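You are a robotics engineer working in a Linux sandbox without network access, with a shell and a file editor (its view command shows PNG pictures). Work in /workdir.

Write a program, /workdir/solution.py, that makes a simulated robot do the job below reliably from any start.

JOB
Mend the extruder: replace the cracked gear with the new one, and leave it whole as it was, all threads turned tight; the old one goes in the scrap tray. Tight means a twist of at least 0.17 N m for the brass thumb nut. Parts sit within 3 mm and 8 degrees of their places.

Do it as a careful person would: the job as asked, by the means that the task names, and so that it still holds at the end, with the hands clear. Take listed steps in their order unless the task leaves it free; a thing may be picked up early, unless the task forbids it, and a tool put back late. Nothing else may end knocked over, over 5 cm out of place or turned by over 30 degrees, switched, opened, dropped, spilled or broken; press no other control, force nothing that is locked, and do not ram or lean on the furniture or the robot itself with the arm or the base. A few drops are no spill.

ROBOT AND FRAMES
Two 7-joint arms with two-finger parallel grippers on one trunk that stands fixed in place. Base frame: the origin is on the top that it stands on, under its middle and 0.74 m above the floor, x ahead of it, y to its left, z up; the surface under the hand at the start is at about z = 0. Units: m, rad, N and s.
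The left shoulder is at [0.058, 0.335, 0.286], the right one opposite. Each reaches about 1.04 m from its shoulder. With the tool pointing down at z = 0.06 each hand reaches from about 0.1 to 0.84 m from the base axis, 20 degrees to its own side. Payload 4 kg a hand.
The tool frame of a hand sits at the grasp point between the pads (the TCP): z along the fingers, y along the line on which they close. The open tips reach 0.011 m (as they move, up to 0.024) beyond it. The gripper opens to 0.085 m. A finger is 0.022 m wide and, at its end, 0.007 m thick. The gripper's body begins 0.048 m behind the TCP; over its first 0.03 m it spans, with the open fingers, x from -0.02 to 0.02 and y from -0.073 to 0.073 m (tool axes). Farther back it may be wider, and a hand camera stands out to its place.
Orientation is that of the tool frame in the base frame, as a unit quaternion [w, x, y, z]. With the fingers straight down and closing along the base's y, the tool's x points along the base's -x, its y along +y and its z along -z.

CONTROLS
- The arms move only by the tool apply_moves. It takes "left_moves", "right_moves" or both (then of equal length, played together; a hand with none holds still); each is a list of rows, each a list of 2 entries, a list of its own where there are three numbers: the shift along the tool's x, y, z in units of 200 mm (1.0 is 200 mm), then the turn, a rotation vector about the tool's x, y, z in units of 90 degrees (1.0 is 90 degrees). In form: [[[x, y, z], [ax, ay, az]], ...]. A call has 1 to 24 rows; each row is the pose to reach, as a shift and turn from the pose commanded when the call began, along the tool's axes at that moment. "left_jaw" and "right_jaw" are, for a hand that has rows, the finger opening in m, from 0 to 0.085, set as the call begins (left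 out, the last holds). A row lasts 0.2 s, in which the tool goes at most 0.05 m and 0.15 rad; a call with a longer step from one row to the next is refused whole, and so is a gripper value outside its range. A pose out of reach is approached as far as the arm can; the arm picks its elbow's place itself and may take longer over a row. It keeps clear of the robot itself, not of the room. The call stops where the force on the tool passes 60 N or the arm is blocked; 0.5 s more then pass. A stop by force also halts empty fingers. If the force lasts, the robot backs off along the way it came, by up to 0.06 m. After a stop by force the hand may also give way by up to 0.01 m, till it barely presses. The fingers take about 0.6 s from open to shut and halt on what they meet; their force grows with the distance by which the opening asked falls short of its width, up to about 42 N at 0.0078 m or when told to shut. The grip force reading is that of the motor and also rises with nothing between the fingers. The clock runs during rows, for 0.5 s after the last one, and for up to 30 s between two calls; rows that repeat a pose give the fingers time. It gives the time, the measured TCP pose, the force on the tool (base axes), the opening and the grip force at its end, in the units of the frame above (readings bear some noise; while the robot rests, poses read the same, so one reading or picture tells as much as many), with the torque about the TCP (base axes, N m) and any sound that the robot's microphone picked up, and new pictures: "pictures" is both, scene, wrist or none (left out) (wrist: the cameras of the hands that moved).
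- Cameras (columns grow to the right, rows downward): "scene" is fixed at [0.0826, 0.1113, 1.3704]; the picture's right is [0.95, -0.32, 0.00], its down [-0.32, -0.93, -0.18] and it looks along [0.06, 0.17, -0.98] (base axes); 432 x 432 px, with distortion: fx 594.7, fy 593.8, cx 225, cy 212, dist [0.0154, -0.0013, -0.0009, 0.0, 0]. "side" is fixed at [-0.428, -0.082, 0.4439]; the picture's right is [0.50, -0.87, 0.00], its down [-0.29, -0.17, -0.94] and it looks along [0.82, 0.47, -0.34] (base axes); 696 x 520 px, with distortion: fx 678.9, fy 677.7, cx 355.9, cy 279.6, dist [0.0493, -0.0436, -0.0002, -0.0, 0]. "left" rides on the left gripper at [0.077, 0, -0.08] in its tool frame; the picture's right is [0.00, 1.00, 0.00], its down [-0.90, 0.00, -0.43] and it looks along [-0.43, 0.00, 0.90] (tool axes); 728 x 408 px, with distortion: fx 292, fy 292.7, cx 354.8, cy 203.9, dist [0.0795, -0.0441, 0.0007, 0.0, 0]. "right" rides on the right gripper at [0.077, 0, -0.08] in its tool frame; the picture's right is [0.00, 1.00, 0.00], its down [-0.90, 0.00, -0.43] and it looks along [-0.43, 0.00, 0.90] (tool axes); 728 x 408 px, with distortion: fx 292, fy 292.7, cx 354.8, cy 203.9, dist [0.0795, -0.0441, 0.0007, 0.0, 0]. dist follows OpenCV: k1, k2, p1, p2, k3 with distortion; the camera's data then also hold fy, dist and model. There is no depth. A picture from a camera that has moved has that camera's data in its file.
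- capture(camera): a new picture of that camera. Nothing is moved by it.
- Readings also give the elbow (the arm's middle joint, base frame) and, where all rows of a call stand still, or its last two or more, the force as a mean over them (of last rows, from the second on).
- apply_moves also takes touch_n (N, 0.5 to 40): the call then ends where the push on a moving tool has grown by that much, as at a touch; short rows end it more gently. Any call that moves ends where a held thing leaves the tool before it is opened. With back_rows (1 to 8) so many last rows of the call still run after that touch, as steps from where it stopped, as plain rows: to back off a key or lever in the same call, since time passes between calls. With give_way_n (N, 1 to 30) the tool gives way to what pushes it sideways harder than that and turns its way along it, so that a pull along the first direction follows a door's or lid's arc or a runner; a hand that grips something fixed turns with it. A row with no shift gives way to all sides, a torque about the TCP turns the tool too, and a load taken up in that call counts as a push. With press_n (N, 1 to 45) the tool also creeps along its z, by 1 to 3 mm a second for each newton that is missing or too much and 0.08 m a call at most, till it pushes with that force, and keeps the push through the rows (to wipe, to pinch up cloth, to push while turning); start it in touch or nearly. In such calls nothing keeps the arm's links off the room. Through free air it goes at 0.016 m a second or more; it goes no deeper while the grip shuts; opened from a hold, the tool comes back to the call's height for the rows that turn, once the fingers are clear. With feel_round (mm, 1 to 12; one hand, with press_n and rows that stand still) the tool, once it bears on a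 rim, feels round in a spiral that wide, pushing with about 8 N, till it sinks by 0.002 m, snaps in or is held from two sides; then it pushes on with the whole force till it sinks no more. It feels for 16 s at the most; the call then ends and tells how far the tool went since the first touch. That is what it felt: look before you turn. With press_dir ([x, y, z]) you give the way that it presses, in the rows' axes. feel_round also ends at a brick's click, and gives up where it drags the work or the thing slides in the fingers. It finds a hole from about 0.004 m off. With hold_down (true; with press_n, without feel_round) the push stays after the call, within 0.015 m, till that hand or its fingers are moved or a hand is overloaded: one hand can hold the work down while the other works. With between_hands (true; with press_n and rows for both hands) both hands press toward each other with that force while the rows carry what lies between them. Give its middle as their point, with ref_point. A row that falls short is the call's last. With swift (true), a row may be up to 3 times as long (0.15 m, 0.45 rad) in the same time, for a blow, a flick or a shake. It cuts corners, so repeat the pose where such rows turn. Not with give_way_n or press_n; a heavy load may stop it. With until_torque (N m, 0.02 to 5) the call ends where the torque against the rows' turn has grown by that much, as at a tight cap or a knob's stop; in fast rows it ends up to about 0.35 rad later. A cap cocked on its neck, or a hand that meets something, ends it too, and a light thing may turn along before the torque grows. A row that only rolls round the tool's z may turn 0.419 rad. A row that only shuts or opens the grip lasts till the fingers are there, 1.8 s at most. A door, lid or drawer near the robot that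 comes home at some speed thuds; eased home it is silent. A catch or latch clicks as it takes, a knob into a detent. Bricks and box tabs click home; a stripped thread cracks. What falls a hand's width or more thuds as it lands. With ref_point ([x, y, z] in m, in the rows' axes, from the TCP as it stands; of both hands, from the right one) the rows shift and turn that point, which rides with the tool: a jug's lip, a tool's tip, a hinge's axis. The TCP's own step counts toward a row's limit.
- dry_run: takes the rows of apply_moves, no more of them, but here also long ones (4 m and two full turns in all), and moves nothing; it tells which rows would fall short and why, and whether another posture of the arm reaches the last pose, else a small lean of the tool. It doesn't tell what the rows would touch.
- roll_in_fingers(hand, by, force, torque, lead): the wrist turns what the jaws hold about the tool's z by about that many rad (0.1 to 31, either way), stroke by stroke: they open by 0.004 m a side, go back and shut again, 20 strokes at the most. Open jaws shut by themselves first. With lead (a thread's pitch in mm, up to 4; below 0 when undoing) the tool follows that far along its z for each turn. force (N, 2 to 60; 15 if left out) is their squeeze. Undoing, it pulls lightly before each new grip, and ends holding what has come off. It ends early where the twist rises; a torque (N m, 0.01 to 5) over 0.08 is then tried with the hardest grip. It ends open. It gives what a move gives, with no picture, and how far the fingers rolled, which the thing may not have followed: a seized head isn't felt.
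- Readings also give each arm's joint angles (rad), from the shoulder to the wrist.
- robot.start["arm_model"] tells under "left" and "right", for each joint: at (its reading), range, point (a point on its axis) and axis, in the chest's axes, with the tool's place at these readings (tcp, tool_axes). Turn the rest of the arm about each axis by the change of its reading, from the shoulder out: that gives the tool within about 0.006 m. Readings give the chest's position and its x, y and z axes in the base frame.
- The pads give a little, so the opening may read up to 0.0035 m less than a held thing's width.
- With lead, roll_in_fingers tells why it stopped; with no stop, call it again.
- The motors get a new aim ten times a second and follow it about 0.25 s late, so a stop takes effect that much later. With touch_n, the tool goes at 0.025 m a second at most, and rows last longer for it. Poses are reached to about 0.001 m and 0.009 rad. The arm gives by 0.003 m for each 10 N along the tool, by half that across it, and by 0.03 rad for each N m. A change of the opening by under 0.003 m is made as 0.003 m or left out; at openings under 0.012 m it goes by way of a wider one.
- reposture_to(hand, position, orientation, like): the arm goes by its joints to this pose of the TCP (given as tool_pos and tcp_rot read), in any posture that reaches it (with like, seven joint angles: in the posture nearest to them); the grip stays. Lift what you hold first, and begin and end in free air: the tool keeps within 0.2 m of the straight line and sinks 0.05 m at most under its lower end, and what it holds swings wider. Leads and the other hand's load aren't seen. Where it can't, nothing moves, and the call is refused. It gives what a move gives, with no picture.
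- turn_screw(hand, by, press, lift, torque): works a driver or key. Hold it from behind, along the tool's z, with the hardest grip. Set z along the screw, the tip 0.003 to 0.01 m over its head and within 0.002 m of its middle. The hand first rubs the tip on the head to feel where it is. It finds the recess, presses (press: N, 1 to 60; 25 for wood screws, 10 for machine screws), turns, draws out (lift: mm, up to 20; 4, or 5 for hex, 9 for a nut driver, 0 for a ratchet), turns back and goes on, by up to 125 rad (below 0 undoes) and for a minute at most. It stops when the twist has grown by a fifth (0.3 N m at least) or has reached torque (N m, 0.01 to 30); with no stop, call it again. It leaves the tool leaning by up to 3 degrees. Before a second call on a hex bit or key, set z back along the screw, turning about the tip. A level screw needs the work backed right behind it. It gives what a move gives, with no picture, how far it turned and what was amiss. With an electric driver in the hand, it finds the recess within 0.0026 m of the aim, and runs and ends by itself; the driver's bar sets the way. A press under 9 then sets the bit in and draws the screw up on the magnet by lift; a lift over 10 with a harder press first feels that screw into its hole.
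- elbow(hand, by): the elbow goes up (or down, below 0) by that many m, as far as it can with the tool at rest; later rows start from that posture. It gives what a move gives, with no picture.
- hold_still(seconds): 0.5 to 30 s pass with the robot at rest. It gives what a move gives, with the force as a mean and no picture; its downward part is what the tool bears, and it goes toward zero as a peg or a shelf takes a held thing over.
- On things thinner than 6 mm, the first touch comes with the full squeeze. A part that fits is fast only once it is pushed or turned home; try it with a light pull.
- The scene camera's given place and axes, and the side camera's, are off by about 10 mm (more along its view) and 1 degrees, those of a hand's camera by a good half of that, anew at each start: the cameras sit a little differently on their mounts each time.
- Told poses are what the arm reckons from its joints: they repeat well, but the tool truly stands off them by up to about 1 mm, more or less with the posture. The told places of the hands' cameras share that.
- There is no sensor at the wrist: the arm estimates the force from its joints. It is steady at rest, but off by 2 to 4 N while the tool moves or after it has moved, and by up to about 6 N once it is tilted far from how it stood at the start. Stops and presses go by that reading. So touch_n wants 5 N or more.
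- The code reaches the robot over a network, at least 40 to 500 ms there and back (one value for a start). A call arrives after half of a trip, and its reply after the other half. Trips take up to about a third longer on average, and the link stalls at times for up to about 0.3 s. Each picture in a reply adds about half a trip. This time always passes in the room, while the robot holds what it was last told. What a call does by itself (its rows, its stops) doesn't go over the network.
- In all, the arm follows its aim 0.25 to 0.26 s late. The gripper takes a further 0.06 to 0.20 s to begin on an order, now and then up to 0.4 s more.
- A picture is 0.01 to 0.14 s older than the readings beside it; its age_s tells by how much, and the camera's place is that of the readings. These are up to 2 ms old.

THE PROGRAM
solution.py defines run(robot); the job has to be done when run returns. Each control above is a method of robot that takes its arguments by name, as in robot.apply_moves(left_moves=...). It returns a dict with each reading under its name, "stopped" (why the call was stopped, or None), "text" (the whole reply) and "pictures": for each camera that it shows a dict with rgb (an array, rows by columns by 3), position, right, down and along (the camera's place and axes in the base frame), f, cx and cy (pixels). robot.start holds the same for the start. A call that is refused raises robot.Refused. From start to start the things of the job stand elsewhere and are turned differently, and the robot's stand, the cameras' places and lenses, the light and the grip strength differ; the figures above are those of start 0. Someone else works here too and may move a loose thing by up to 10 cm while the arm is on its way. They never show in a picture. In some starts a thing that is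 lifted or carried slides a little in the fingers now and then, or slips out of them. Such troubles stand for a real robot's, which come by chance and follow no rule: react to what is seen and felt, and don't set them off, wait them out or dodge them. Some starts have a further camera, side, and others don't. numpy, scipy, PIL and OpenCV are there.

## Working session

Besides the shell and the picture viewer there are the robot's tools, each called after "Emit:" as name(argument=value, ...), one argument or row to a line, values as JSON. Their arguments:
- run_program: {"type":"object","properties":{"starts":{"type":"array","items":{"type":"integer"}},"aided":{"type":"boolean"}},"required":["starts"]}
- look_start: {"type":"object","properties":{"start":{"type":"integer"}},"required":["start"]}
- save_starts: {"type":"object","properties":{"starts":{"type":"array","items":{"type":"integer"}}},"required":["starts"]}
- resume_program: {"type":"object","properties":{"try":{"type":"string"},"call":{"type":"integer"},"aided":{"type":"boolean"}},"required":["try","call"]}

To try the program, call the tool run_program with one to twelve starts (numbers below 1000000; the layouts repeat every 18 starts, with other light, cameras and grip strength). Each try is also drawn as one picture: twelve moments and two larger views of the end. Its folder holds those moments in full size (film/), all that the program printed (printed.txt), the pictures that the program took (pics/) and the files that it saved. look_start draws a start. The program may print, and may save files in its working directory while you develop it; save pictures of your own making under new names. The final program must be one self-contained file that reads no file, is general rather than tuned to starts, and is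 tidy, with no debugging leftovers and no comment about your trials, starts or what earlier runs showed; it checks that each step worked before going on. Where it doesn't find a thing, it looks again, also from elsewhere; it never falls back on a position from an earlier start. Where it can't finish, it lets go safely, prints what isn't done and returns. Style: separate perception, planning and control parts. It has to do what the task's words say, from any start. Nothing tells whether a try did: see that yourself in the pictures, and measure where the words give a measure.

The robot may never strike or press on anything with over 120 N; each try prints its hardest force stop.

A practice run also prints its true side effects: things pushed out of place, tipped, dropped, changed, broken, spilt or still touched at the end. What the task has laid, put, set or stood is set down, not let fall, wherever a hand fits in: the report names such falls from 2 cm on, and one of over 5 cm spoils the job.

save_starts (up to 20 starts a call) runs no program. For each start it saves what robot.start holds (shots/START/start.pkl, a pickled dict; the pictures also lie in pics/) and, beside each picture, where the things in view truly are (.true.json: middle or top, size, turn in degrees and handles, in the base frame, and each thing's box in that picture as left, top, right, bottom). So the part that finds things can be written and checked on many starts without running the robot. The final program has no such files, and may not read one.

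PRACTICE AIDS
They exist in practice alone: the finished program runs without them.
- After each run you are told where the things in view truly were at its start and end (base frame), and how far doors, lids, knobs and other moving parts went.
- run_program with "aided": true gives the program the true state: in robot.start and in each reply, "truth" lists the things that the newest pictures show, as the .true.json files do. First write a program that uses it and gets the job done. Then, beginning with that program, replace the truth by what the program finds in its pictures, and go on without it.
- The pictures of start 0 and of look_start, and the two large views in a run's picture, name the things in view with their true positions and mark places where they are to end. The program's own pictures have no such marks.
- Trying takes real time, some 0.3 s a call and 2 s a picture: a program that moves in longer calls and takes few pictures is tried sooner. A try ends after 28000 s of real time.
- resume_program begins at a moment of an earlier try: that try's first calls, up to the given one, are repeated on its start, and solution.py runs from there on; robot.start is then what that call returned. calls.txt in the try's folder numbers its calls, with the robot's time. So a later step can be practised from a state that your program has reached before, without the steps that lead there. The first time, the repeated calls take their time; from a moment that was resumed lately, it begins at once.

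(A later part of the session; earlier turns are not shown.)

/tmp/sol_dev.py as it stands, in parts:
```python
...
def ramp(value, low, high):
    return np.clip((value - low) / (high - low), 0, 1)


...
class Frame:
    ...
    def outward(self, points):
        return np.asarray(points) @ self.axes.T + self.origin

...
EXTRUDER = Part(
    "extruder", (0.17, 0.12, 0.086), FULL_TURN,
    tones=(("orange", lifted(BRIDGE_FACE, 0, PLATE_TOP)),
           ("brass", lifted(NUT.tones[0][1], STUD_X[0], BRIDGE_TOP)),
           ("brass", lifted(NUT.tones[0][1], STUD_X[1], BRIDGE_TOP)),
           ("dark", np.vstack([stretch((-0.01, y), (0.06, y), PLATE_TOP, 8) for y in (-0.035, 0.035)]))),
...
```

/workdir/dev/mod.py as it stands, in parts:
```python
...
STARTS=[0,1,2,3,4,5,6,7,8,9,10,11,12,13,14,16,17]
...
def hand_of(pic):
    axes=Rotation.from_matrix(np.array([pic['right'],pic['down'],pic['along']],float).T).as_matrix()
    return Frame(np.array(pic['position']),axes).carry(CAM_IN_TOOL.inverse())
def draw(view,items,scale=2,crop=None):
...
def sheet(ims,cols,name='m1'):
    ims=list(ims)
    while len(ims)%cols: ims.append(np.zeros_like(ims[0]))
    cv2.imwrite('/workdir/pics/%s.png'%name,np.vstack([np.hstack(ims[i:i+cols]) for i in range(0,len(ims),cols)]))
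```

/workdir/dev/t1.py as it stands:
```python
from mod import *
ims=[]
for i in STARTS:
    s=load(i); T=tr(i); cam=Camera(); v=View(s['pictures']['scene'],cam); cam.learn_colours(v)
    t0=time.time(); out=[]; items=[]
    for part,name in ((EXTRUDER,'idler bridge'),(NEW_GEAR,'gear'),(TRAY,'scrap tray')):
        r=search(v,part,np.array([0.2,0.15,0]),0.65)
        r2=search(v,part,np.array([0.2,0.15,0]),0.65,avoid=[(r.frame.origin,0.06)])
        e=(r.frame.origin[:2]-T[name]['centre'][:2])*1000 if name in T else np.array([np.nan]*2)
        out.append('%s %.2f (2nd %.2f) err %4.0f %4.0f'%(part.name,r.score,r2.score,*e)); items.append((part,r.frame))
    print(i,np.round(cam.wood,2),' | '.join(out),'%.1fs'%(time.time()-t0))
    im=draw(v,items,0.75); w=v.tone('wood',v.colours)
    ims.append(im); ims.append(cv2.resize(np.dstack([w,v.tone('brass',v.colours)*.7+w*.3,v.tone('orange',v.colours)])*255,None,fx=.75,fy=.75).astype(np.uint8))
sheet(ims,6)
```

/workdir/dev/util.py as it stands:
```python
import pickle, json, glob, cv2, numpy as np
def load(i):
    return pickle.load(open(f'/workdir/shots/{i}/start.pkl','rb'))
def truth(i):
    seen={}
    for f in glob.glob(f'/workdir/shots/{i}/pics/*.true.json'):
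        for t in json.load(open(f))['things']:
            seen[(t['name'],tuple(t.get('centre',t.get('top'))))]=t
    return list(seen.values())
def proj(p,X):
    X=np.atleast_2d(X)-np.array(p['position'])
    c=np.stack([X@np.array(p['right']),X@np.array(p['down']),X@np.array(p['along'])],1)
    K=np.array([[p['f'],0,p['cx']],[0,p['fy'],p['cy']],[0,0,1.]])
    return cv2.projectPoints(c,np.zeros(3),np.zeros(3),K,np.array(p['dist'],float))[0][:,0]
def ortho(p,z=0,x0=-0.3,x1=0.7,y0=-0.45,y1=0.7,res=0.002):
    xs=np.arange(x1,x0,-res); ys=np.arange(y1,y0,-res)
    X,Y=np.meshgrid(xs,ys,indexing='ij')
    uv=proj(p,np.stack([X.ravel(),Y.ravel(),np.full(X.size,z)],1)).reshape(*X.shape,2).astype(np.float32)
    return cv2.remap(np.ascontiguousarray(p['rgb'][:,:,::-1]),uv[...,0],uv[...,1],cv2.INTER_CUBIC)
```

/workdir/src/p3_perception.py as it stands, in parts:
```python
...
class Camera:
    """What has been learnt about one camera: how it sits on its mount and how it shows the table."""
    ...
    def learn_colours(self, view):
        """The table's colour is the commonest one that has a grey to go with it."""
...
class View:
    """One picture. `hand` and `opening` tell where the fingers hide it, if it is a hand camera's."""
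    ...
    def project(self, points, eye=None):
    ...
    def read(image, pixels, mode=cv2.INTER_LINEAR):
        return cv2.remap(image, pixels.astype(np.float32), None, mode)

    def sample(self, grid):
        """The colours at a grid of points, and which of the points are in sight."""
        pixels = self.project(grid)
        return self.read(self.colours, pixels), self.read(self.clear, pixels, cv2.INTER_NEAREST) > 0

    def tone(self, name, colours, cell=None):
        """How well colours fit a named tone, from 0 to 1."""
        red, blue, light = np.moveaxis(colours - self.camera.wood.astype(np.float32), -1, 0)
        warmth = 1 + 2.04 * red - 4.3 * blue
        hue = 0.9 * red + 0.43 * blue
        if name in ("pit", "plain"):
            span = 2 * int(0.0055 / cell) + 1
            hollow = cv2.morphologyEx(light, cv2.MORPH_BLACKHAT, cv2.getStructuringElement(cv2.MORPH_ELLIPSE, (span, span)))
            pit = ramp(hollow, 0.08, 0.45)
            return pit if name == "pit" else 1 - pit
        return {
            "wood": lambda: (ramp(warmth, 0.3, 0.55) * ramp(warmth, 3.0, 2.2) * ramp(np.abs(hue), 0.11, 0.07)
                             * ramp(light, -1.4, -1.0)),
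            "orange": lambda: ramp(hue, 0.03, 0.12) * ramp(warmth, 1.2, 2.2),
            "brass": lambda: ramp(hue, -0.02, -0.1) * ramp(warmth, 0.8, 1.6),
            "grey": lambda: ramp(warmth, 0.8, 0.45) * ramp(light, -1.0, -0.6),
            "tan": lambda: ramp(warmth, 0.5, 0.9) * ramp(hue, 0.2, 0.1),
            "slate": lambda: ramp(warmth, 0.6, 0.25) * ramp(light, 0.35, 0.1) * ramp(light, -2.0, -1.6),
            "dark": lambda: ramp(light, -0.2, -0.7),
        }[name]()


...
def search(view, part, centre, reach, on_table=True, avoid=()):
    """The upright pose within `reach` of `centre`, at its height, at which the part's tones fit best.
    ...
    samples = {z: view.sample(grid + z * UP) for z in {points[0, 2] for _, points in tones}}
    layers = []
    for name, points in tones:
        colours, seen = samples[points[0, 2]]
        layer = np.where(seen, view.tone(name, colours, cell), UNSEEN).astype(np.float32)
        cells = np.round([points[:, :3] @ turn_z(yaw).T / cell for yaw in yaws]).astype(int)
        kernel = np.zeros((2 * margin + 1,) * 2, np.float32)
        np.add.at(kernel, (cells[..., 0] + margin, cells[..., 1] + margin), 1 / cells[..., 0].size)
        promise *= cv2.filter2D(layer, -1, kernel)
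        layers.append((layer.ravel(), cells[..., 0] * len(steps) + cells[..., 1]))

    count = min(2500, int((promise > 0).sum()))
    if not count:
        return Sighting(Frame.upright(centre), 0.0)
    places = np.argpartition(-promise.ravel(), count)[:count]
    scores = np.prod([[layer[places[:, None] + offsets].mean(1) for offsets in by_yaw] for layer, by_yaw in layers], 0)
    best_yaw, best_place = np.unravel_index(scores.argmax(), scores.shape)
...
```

View /workdir/pics/m1.png

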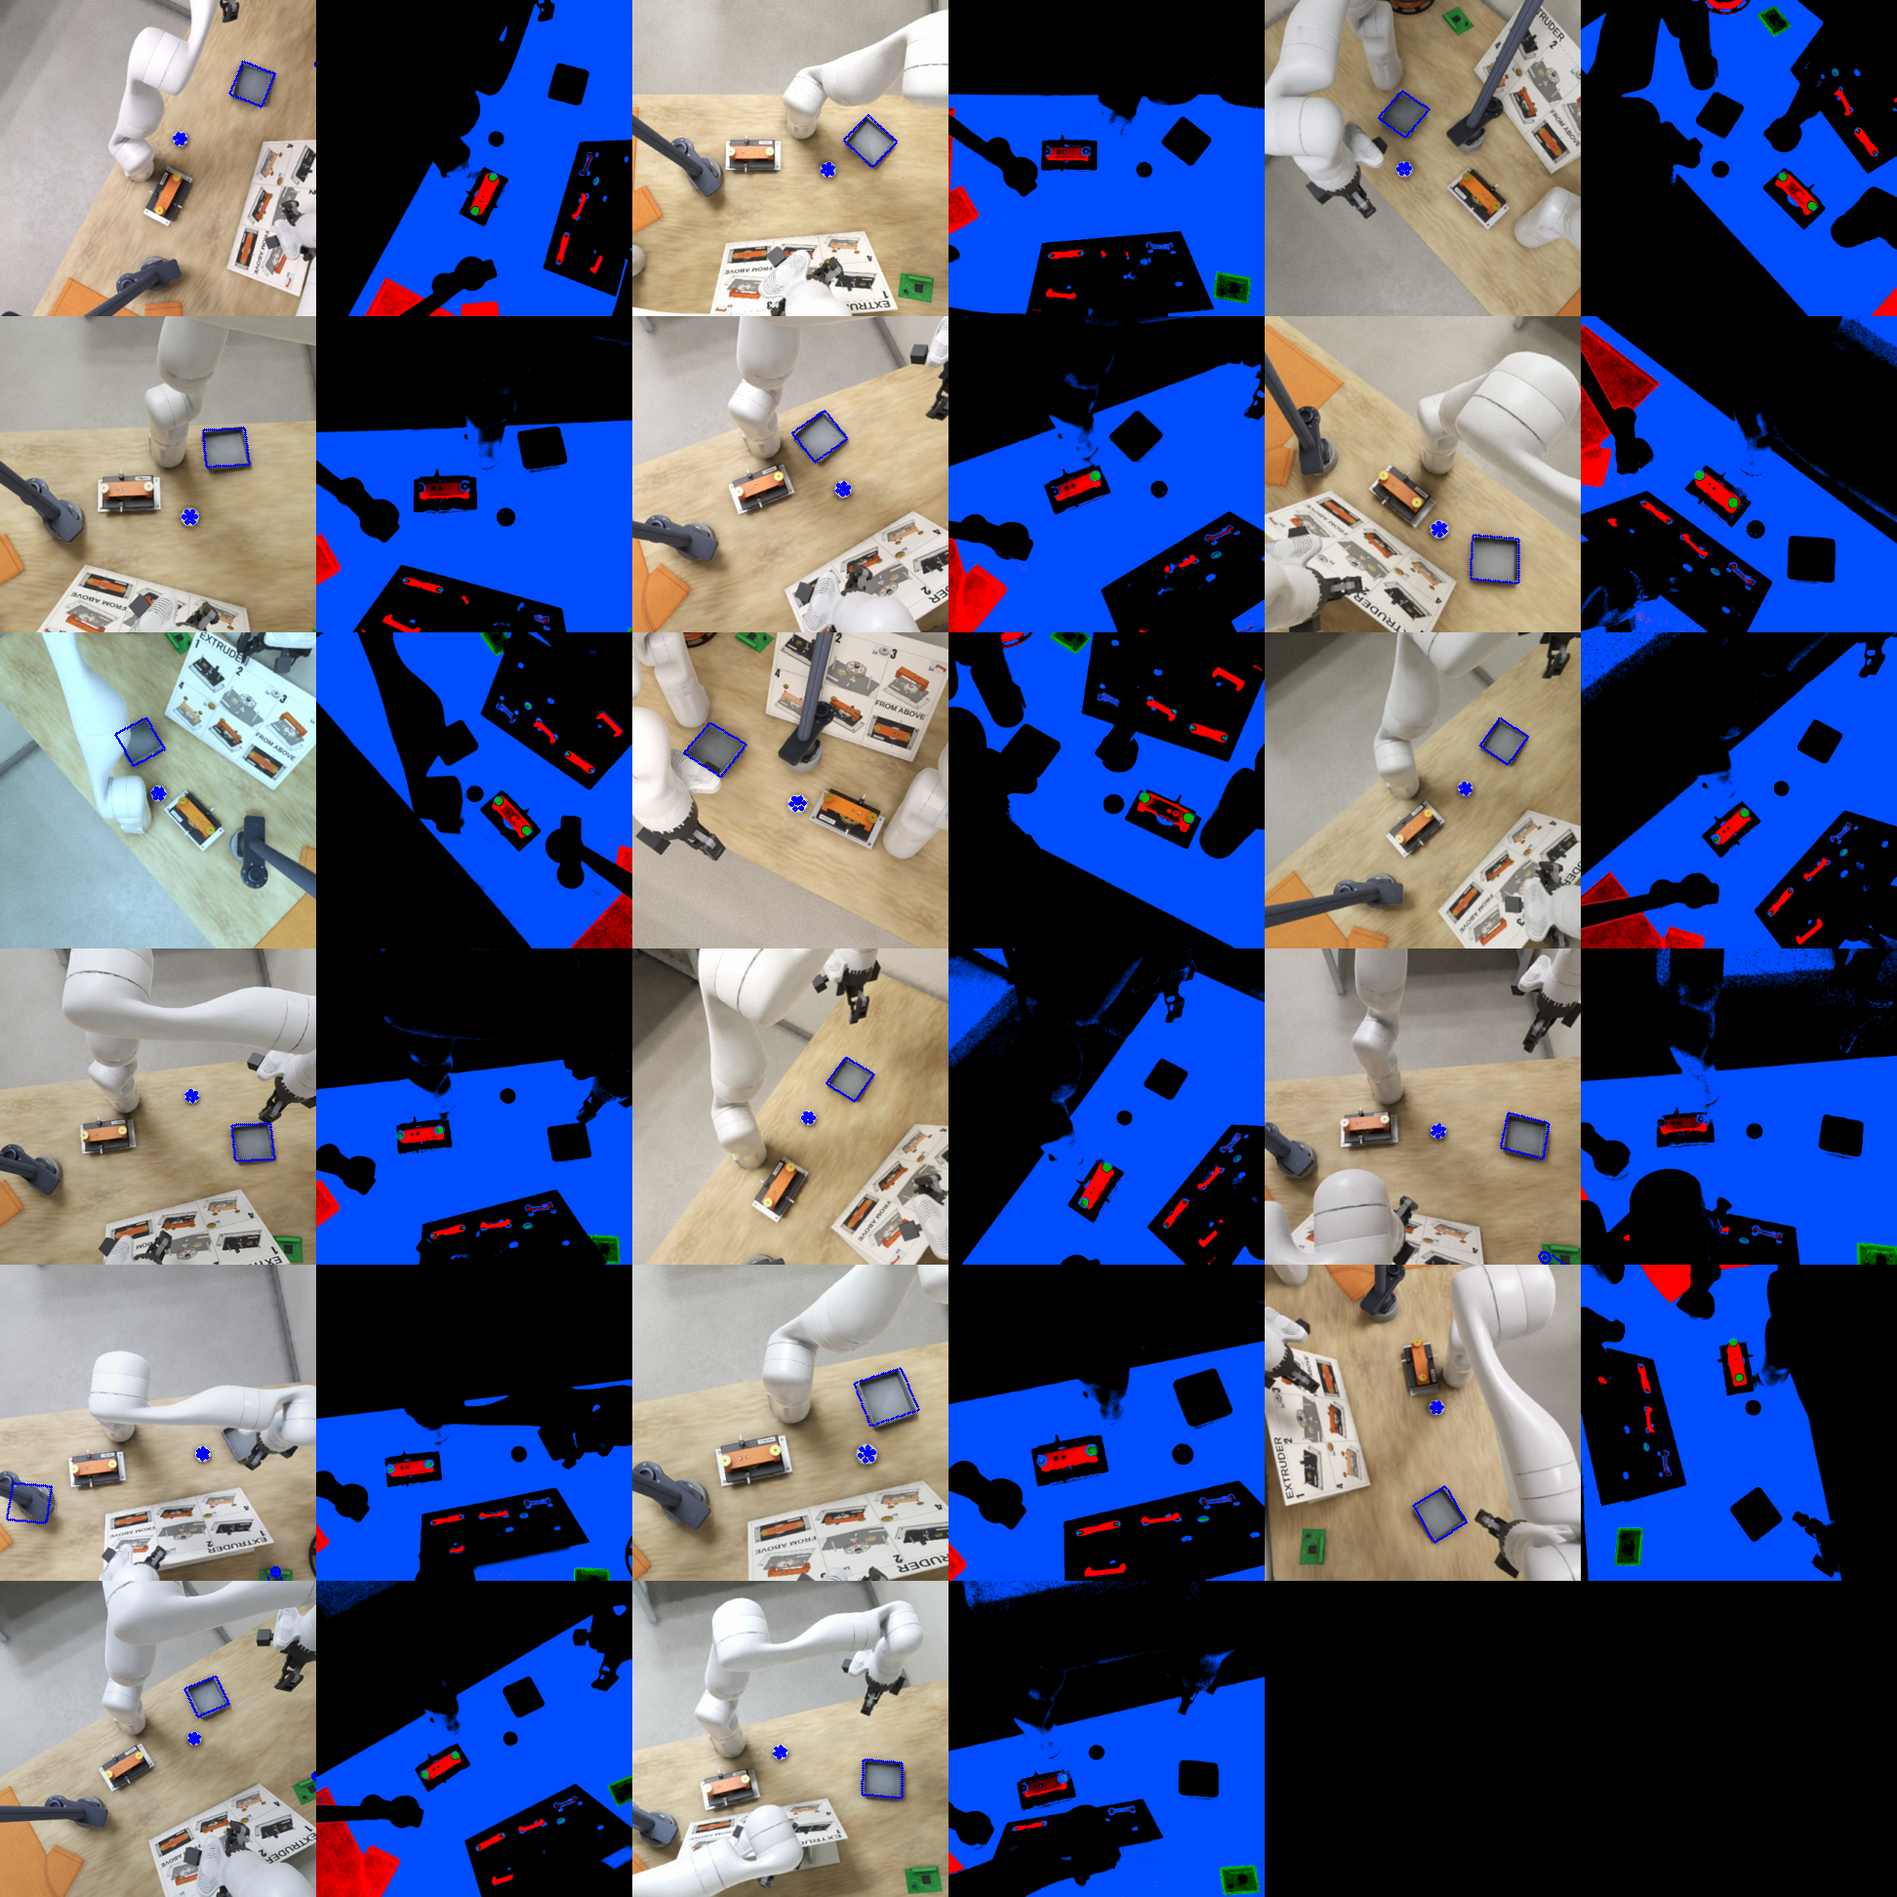

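```bash
cd /workdir; python - <<'E'
s=open('src/p3_perception.py').read()
s=s.replace("promise *= cv2.filter2D(layer, -1, kernel)","promise *= cv2.filter2D(layer * seen, -1, kernel) + 0.01")
s=s.replace('''"brass": lambda: ramp(hue, -0.02, -0.1) * ramp(warmth, 0.8, 1.6),''','''"brass": lambda: np.maximum(ramp(hue, -0.02, -0.1) * ramp(warmth, 0.8, 1.6),
                                        0.8 * ramp(colours[..., 2], 5.42, 5.5) * ramp(light, 0.05, 0.15)),''')
s=s.replace('''"orange": lambda: ramp(hue, 0.03, 0.12) * ramp(warmth, 1.2, 2.2),''','''"orange": lambda: ramp(hue, 0.03, 0.11) * ramp(warmth, 0.8, 1.6),''')
open('src/p3_perception.py','w').write(s)
E
cd dev; sed -i 's/r=search(v,part,np.array(\[0.2,0.15,0\]),0.65)/AV=[(np.zeros(3),0.08),(np.array([.06,.33,0]),.06),(np.array([.06,-.33,0]),.06)]; r=search(v,part,np.array([0.2,0.15,0]),0.65,avoid=AV)/; s/avoid=\[(r.frame.origin,0.06)\]/avoid=AV+[(r.frame.origin,0.06)]/' t1.py; timeout 500 python -u t1.py
cat > t2.py <<'E'
from mod import *
ims=[]
for i in STARTS:
    s=load(i); row=[]
    for n in ('right','left','side'):
        cam=Camera(); p=s['pictures'][n]
        v=View(p,cam,hand_of(p) if n!='side' else None,0.085); cam.learn_colours(v); row.append(np.round(cam.wood,2))
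        if n!='side':
            w=v.tone('wood',v.colours)
            ims.append(cv2.resize(draw(v,[],1),(300,168))); ims.append(cv2.resize(np.dstack([w,v.tone('brass',v.colours)*.7+w*.3,v.tone('orange',v.colours)])*255,(300,168)).astype(np.uint8))
    print(i,*row)
sheet(ims,6,'m2')
E
python t2.py
```

```text
0 [ 0.13 -0.19  5.19] extruder 0.83 (2nd 0.01) err   16   13 | new gear 0.93 (2nd 0.12) err   14   13 | scrap tray 1.00 (2nd 0.35) err    9   14 3.7s
1 [ 0.11 -0.23  5.28] extruder 0.29 (2nd 0.03) err  -24  -19 | new gear 0.99 (2nd 0.21) err  -26  -18 | scrap tray 1.00 (2nd 0.45) err  -29  -21 3.6s
2 [ 0.11 -0.25  5.06] extruder 0.81 (2nd 0.00) err  -20  -17 | new gear 0.87 (2nd 0.14) err  -21  -23 | scrap tray 1.00 (2nd 0.66) err  -24  -25 3.5s
3 [ 0.09 -0.23  5.17] extruder 0.22 (2nd 0.01) err   -1   -7 | new gear 0.99 (2nd 0.15) err    5   -6 | scrap tray 1.00 (2nd 0.38) err    7   -3 3.5s
4 [ 0.11 -0.21  5.28] extruder 0.46 (2nd 0.00) err  -15   -4 | new gear 0.99 (2nd 0.14) err  -13   -2 | scrap tray 1.00 (2nd 0.44) err  -16   -2 3.5s
5 [ 0.1  -0.24  5.23] extruder 0.88 (2nd 0.00) err    1   -2 | new gear 0.96 (2nd 0.14) err    2   -3 | scrap tray 1.00 (2nd 0.43) err    4   -6 3.4s
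6 [-0.1  -0.14  5.25] extruder 0.49 (2nd 0.05) err  -11  -15 | new gear 0.93 (2nd 0.14) err  -12  -14 | scrap tray 0.70 (2nd 0.50) err  -13  -20 3.3s
7 [ 0.13 -0.26  5.16] extruder 0.24 (2nd 0.01) err   -2   -3 | new gear 0.89 (2nd 0.17) err    2   -1 | scrap tray 0.75 (2nd 0.38) err    7    3 3.4s
8 [ 0.09 -0.24  5.15] extruder 0.26 (2nd 0.00) err   13    3 | new gear 0.84 (2nd 0.14) err   18    3 | scrap tray 1.00 (2nd 0.37) err   21   -0 3.3s
9 [ 0.08 -0.2   5.15] extruder 0.20 (2nd 0.01) err    2  -13 | new gear 0.96 (2nd 0.11) err   -4  -14 | scrap tray 0.94 (2nd 0.40) err   -6  -12 3.4s
10 [ 0.1  -0.24  5.26] extruder 0.54 (2nd 0.00) err   11   -5 | new gear 0.90 (2nd 0.11) err   10   -9 | scrap tray 1.00 (2nd 0.48) err    5  -16 3.3s
11 [ 0.11 -0.2   5.16] extruder 0.07 (2nd 0.02) err   14    6 | new gear 0.97 (2nd 0.14) err   12    4 | scrap tray 1.00 (2nd 0.48) err    8   -1 3.2s
12 [ 0.07 -0.14  5.23] extruder 0.34 (2nd 0.01) err  -16  -21 | new gear 1.00 (2nd 0.25) err  -19  -12 | scrap tray 0.52 (2nd 0.50) err   -4  -21 3.3s
13 [ 0.09 -0.2   5.15] extruder 0.32 (2nd 0.00) err  -12   24 | new gear 0.99 (2nd 0.17) err  -17   20 | scrap tray 1.00 (2nd 0.35) err  -17   16 3.0s
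14 [ 0.13 -0.24  5.13] extruder 0.82 (2nd 0.00) err    2  -29 | new gear 0.86 (2nd 0.19) err    0  -27 | scrap tray 1.00 (2nd 0.44) err   -0  -22 3.0s
16 [ 0.07 -0.17  5.12] extruder 0.52 (2nd 0.01) err  -29   -3 | new gear 0.97 (2nd 0.16) err  -31   -3 | scrap tray 1.00 (2nd 0.43) err  -35   -5 2.8s
17 [ 0.06 -0.15  5.32] extruder 0.26 (2nd 0.02) err   -4  -17 | new gear 0.94 (2nd 0.19) err   -1  -20 | scrap tray 1.00 (2nd 0.63) err   -3  -28 3.0s
0 [ 0.09 -0.19  5.04] [ 0.05 -0.16  5.12] [ 0.06 -0.16  5.11]
1 [ 0.15 -0.25  5.24] [ 0.14 -0.26  5.19] [ 0.12 -0.23  5.26]
2 [ 0.13 -0.27  5.19] [ 0.01 -0.18  5.39] [ 0.08 -0.24  5.23]
3 [ 0.14 -0.26  5.09] [ 0.11 -0.24  5.22] [ 0.08 -0.2   5.29]
4 [ 0.15 -0.25  5.22] [ 0.13 -0.25  5.26] [ 0.13 -0.24  5.08]
5 [ 0.13 -0.28  5.13] [ 0.13 -0.28  5.28] [ 0.14 -0.27  5.27]
6 [ 0.1  -0.24  5.2 ] [ 0.11 -0.24  5.21] [ 0.13 -0.27  5.17]
7 [ 0.13 -0.25  5.23] [ 0.08 -0.2   5.36] [ 0.09 -0.25  5.4 ]
8 [ 0.12 -0.29  5.14] [ 0.14 -0.3   5.24] [ 0.14 -0.28  5.21]
9 [ 0.11 -0.25  5.19] [ 0.09 -0.23  5.16] [ 0.13 -0.28  5.29]
10 [ 0.09 -0.29  5.18] [ 0.11 -0.27  5.27] [ 0.1  -0.25  5.28]
11 [ 0.14 -0.28  5.26] [ 0.11 -0.25  5.03] [ 0.16 -0.27  5.2 ]
12 [ 0.09 -0.18  5.27] [ 0.08 -0.16  5.23] [ 0.07 -0.15  5.2 ]
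13 [ 0.13 -0.26  4.91] [ 0.1  -0.22  5.21] [ 0.13 -0.23  5.27]
14 [ 0.14 -0.25  5.2 ] [ 0.15 -0.26  5.18] [ 0.13 -0.24  5.2 ]
16 [ 0.1  -0.18  5.16] [ 0.08 -0.19  5.21] [ 0.08 -0.21  5.07]
17 [ 0.06 -0.2   5.09] [ 0.09 -0.23  5.45] [ 0.14 -0.23  5.21]
```

View /workdir/pics/m2.png

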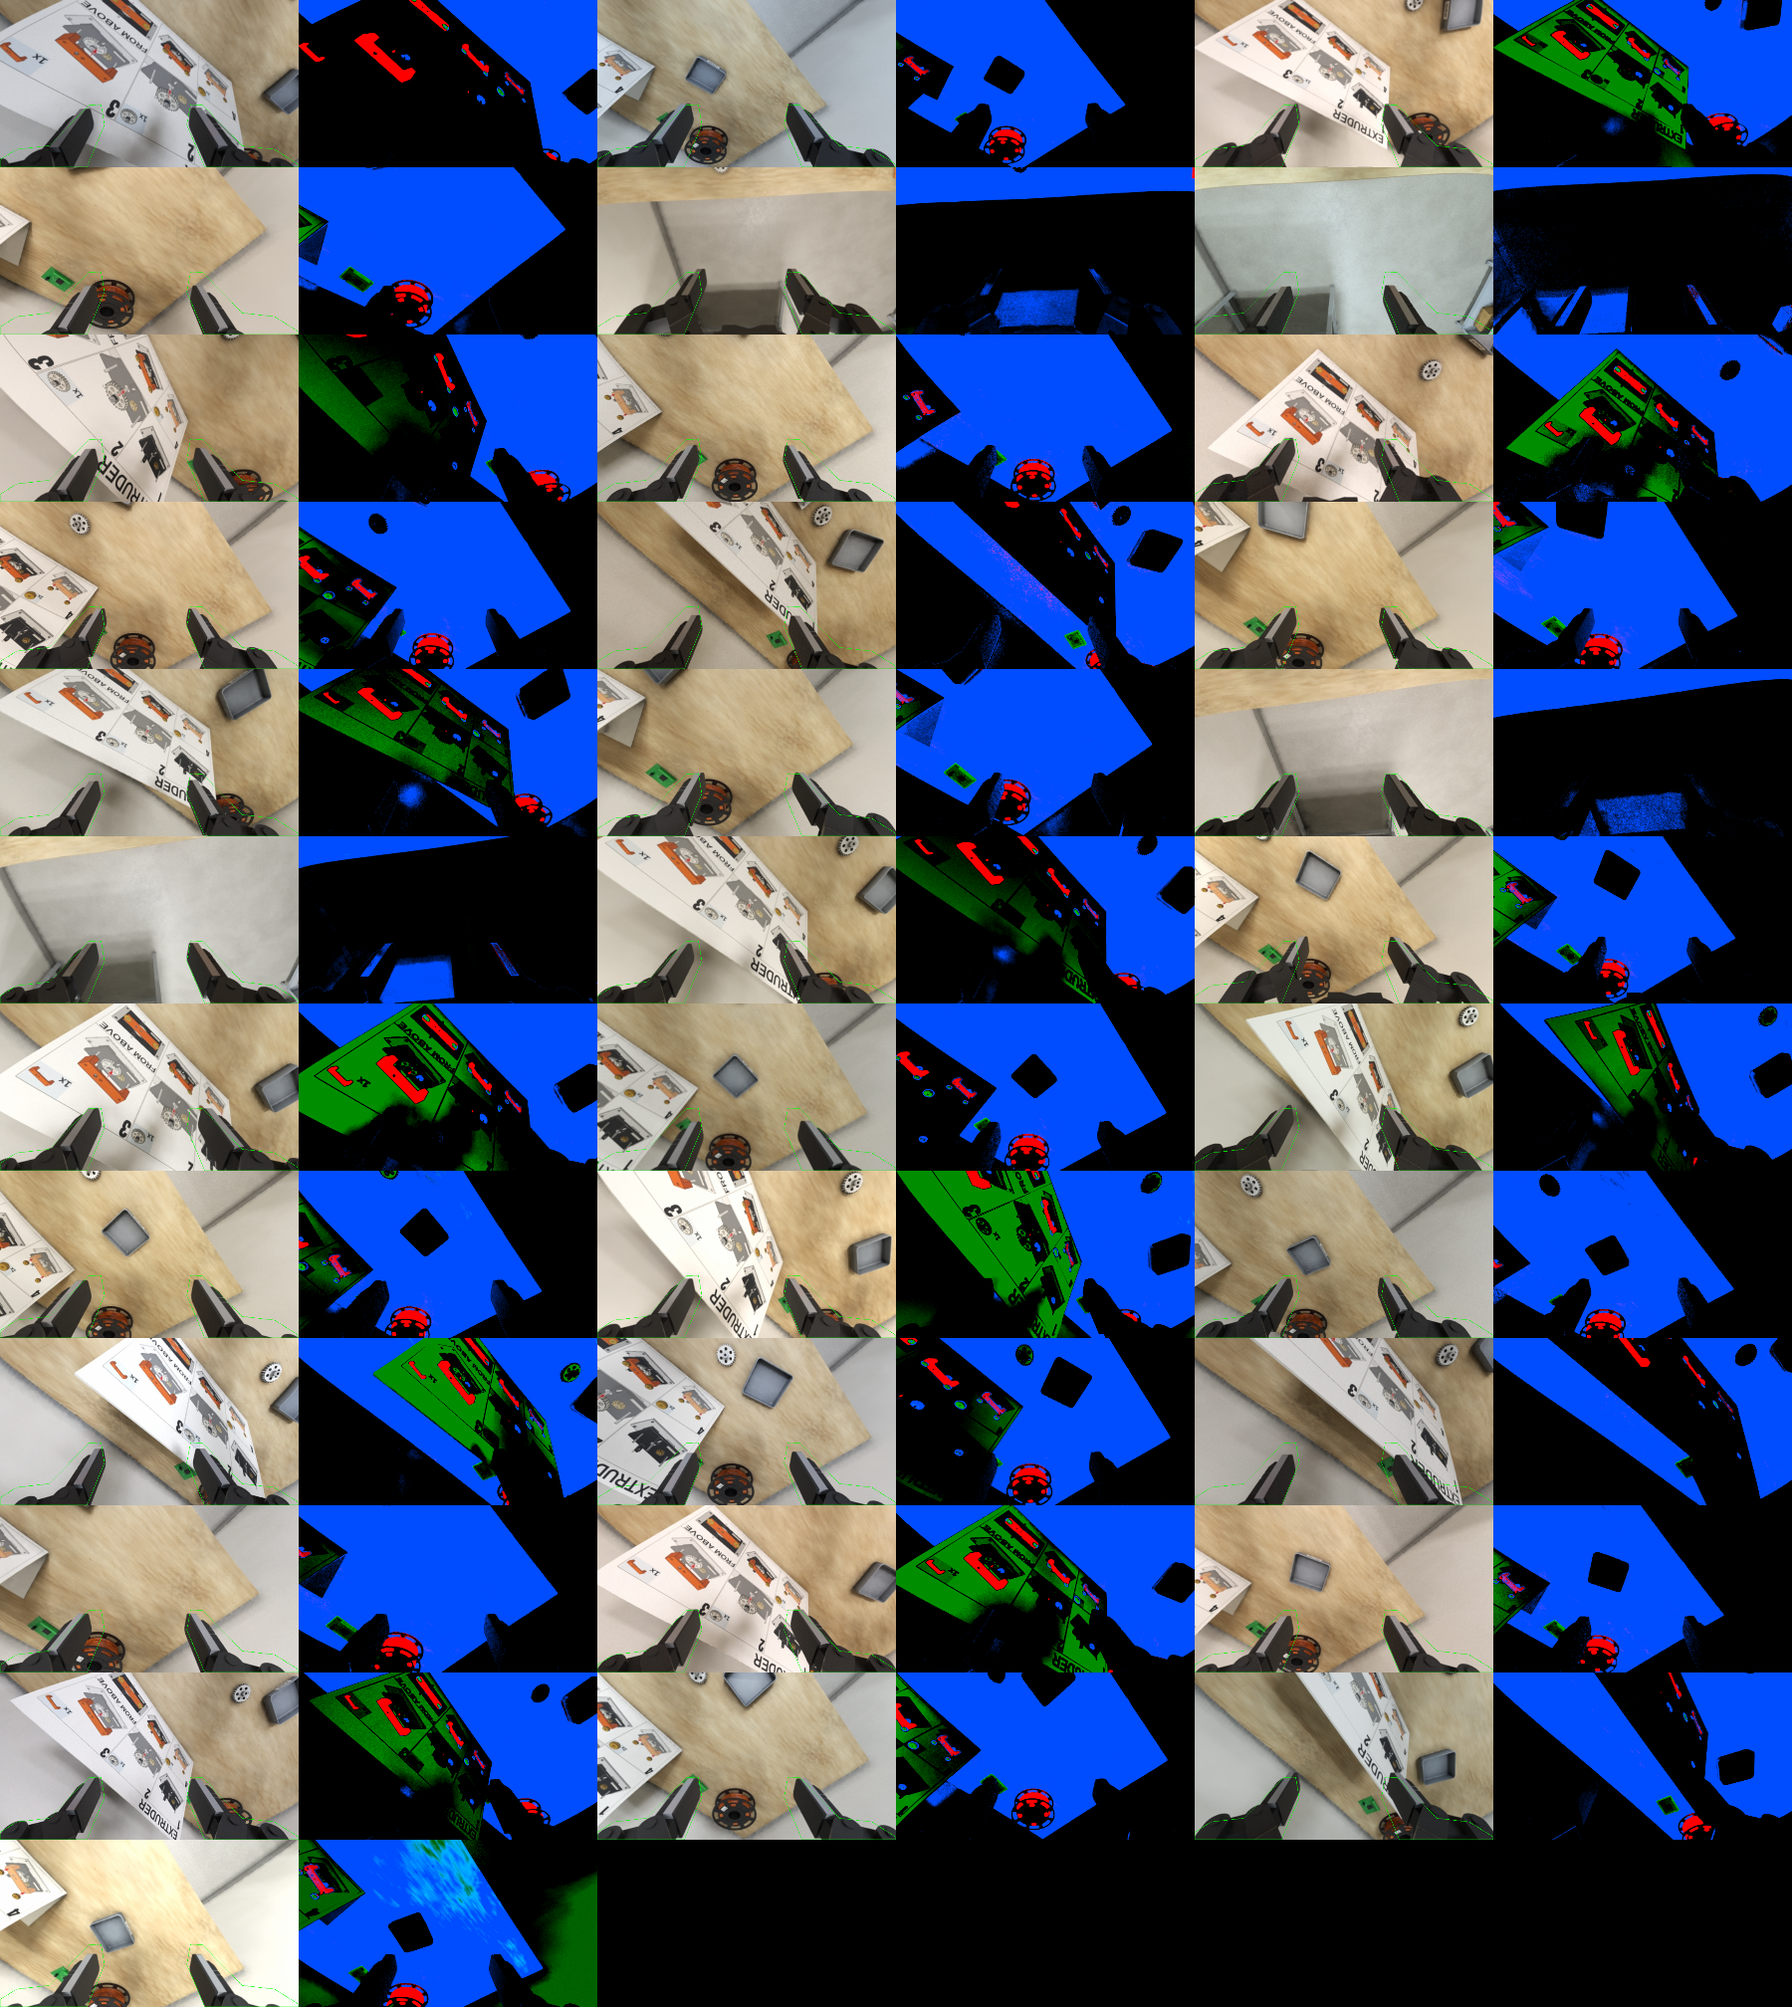

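```bash
cd /workdir/dev; cat > t3.py <<'E'
from mod import *
ims=[]
for i in STARTS:
    s=load(i); cam=Camera(); v=View(s['pictures']['scene'],cam); cam.learn_colours(v)
    r=search(v,EXTRUDER,np.array([0.1,0.2,0]),0.15)
    out=[]
    for name,pts in EXTRUDER.tones+(('wood',EXTRUDER.surround),):
        c,seen=v.sample(r.frame.outward(pts[:,:3])[None]); d=np.median(c[0],0)-cam.wood
        out.append('%s %.2f (w%.1f h%.2f l%.2f v%.2f)'%(name,v.tone(name,c).mean(),1+2.04*d[0]-4.3*d[1],.9*d[0]+.43*d[1],d[2],np.median(c[0],0)[2]))
    print(i,' '.join(out))
    u=v.project(r.frame.origin+[0,0,.07]); x,y=u.astype(int)
    ims.append(cv2.resize(s['pictures']['scene']['rgb'][y-55:y+55,x-55:x+55,::-1],(300,300),interpolation=cv2.INTER_CUBIC))
sheet(ims,6)
E
python t3.py
```

```text
0 orange 1.00 (w3.2 h0.21 l-0.22 v4.97) brass 0.97 (w3.4 h-0.20 l0.17 v5.36) brass 0.94 (w4.0 h-0.17 l-0.16 v5.03) dark 0.86 (w-0.3 h0.02 l-1.12 v4.07) wood 1.00 (w1.0 h0.01 l-0.07 v5.11)
1 orange 0.97 (w1.8 h0.14 l-0.01 v5.27) brass 0.77 (w0.2 h-0.04 l0.29 v5.57) brass 0.80 (w0.4 h-0.05 l0.28 v5.56) dark 0.53 (w-0.2 h0.02 l-0.53 v4.76) wood 0.94 (w0.8 h0.00 l0.08 v5.36)
2 orange 0.85 (w4.9 h0.10 l-0.22 v4.83) brass 1.00 (w4.6 h-0.20 l-0.26 v4.80) brass 1.00 (w4.5 h-0.22 l-0.15 v4.91) dark 1.00 (w-0.2 h0.05 l-1.16 v3.89) wood 1.00 (w0.9 h-0.00 l0.07 v5.13)
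3 orange 0.93 (w1.6 h0.16 l0.00 v5.18) brass 0.72 (w0.1 h-0.01 l0.33 v5.50) brass 0.50 (w0.3 h-0.03 l0.32 v5.49) dark 0.52 (w-0.2 h0.02 l-0.52 v4.66) wood 1.00 (w0.9 h0.01 l0.01 v5.18)
4 orange 1.00 (w2.0 h0.17 l-0.07 v5.21) brass 0.76 (w0.2 h-0.03 l0.28 v5.56) brass 0.96 (w1.9 h-0.16 l0.23 v5.51) dark 0.60 (w-0.2 h0.03 l-0.68 v4.60) wood 0.97 (w1.0 h0.01 l-0.05 v5.23)
5 orange 1.00 (w2.5 h0.21 l-0.23 v4.99) brass 1.00 (w2.1 h-0.14 l0.20 v5.42) brass 1.00 (w2.9 h-0.18 l0.15 v5.37) dark 0.89 (w-0.1 h0.04 l-0.92 v4.31) wood 1.00 (w1.2 h0.01 l-0.17 v5.06)
6 orange 0.76 (w4.1 h0.09 l-0.15 v5.10) brass 1.00 (w4.0 h-0.21 l-0.01 v5.24) brass 1.00 (w4.2 h-0.21 l-0.11 v5.14) dark 0.69 (w-0.3 h0.01 l-1.04 v4.20) wood 0.97 (w0.8 h-0.00 l0.06 v5.31)
7 orange 0.35 (w5.3 h0.02 l-0.27 v4.89) brass 0.87 (w4.8 h-0.22 l-0.31 v4.85) brass 0.86 (w4.6 h-0.21 l-0.24 v4.91) dark 1.00 (w0.1 h0.04 l-1.36 v3.80) wood 0.82 (w0.9 h-0.00 l0.04 v5.20)
8 orange 1.00 (w2.6 h0.15 l-0.10 v5.05) brass 0.41 (w1.2 h-0.10 l0.31 v5.46) brass 0.87 (w2.8 h-0.17 l0.19 v5.35) dark 0.65 (w-0.1 h0.03 l-0.80 v4.35) wood 0.99 (w1.0 h0.00 l0.00 v5.15)
9 orange 1.00 (w2.2 h0.17 l-0.08 v5.07) brass 0.45 (w1.4 h-0.11 l0.30 v5.44) brass 0.79 (w1.6 h-0.13 l0.28 v5.43) dark 0.60 (w-0.2 h0.02 l-0.66 v4.49) wood 0.99 (w0.9 h0.01 l-0.03 v5.12)
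10 orange 1.00 (w2.9 h0.16 l-0.18 v5.08) brass 0.77 (w1.4 h-0.12 l0.24 v5.49) brass 0.93 (w3.8 h-0.22 l-0.04 v5.21) dark 0.74 (w0.0 h0.03 l-0.92 v4.34) wood 1.00 (w1.2 h0.00 l-0.07 v5.18)
11 orange 0.82 (w1.5 h0.18 l-0.03 v5.14) brass 0.42 (w0.3 h-0.02 l0.32 v5.48) brass 0.37 (w0.5 h-0.03 l0.31 v5.47) dark 0.54 (w-0.1 h0.03 l-0.54 v4.62) wood 0.99 (w1.0 h0.01 l-0.09 v5.08)
12 orange 1.00 (w2.1 h0.17 l-0.04 v5.19) brass 0.68 (w1.2 h-0.08 l0.30 v5.53) brass 0.77 (w1.3 h-0.09 l0.29 v5.52) dark 0.56 (w-0.2 h0.01 l-0.60 v4.63) wood 0.99 (w0.9 h0.01 l0.03 v5.26)
13 orange 1.00 (w2.1 h0.17 l-0.01 v5.14) brass 0.70 (w0.7 h-0.07 l0.38 v5.53) brass 0.73 (w1.3 h-0.13 l0.37 v5.52) dark 0.53 (w-0.3 h0.02 l-0.54 v4.62) wood 1.00 (w0.9 h0.00 l0.04 v5.20)
14 orange 1.00 (w3.3 h0.22 l-0.25 v4.88) brass 0.99 (w3.7 h-0.20 l0.05 v5.18) brass 0.82 (w4.1 h-0.16 l-0.19 v4.94) dark 0.91 (w-0.4 h0.02 l-1.02 v4.11) wood 0.98 (w0.9 h0.00 l-0.01 v5.11)
16 orange 1.00 (w2.3 h0.18 l-0.06 v5.06) brass 0.88 (w1.6 h-0.13 l0.35 v5.47) brass 0.90 (w2.5 h-0.16 l0.29 v5.41) dark 0.60 (w-0.4 h0.02 l-0.72 v4.40) wood 0.99 (w0.9 h0.00 l0.04 v5.16)
17 orange 0.86 (w1.5 h0.17 l-0.03 v5.29) brass 0.80 (w0.3 h0.01 l0.25 v5.57) brass 0.80 (w0.9 h-0.05 l0.23 v5.55) dark 0.57 (w-0.1 h0.00 l-0.53 v4.79) wood 0.89 (w0.9 h0.01 l-0.07 v5.25)
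```

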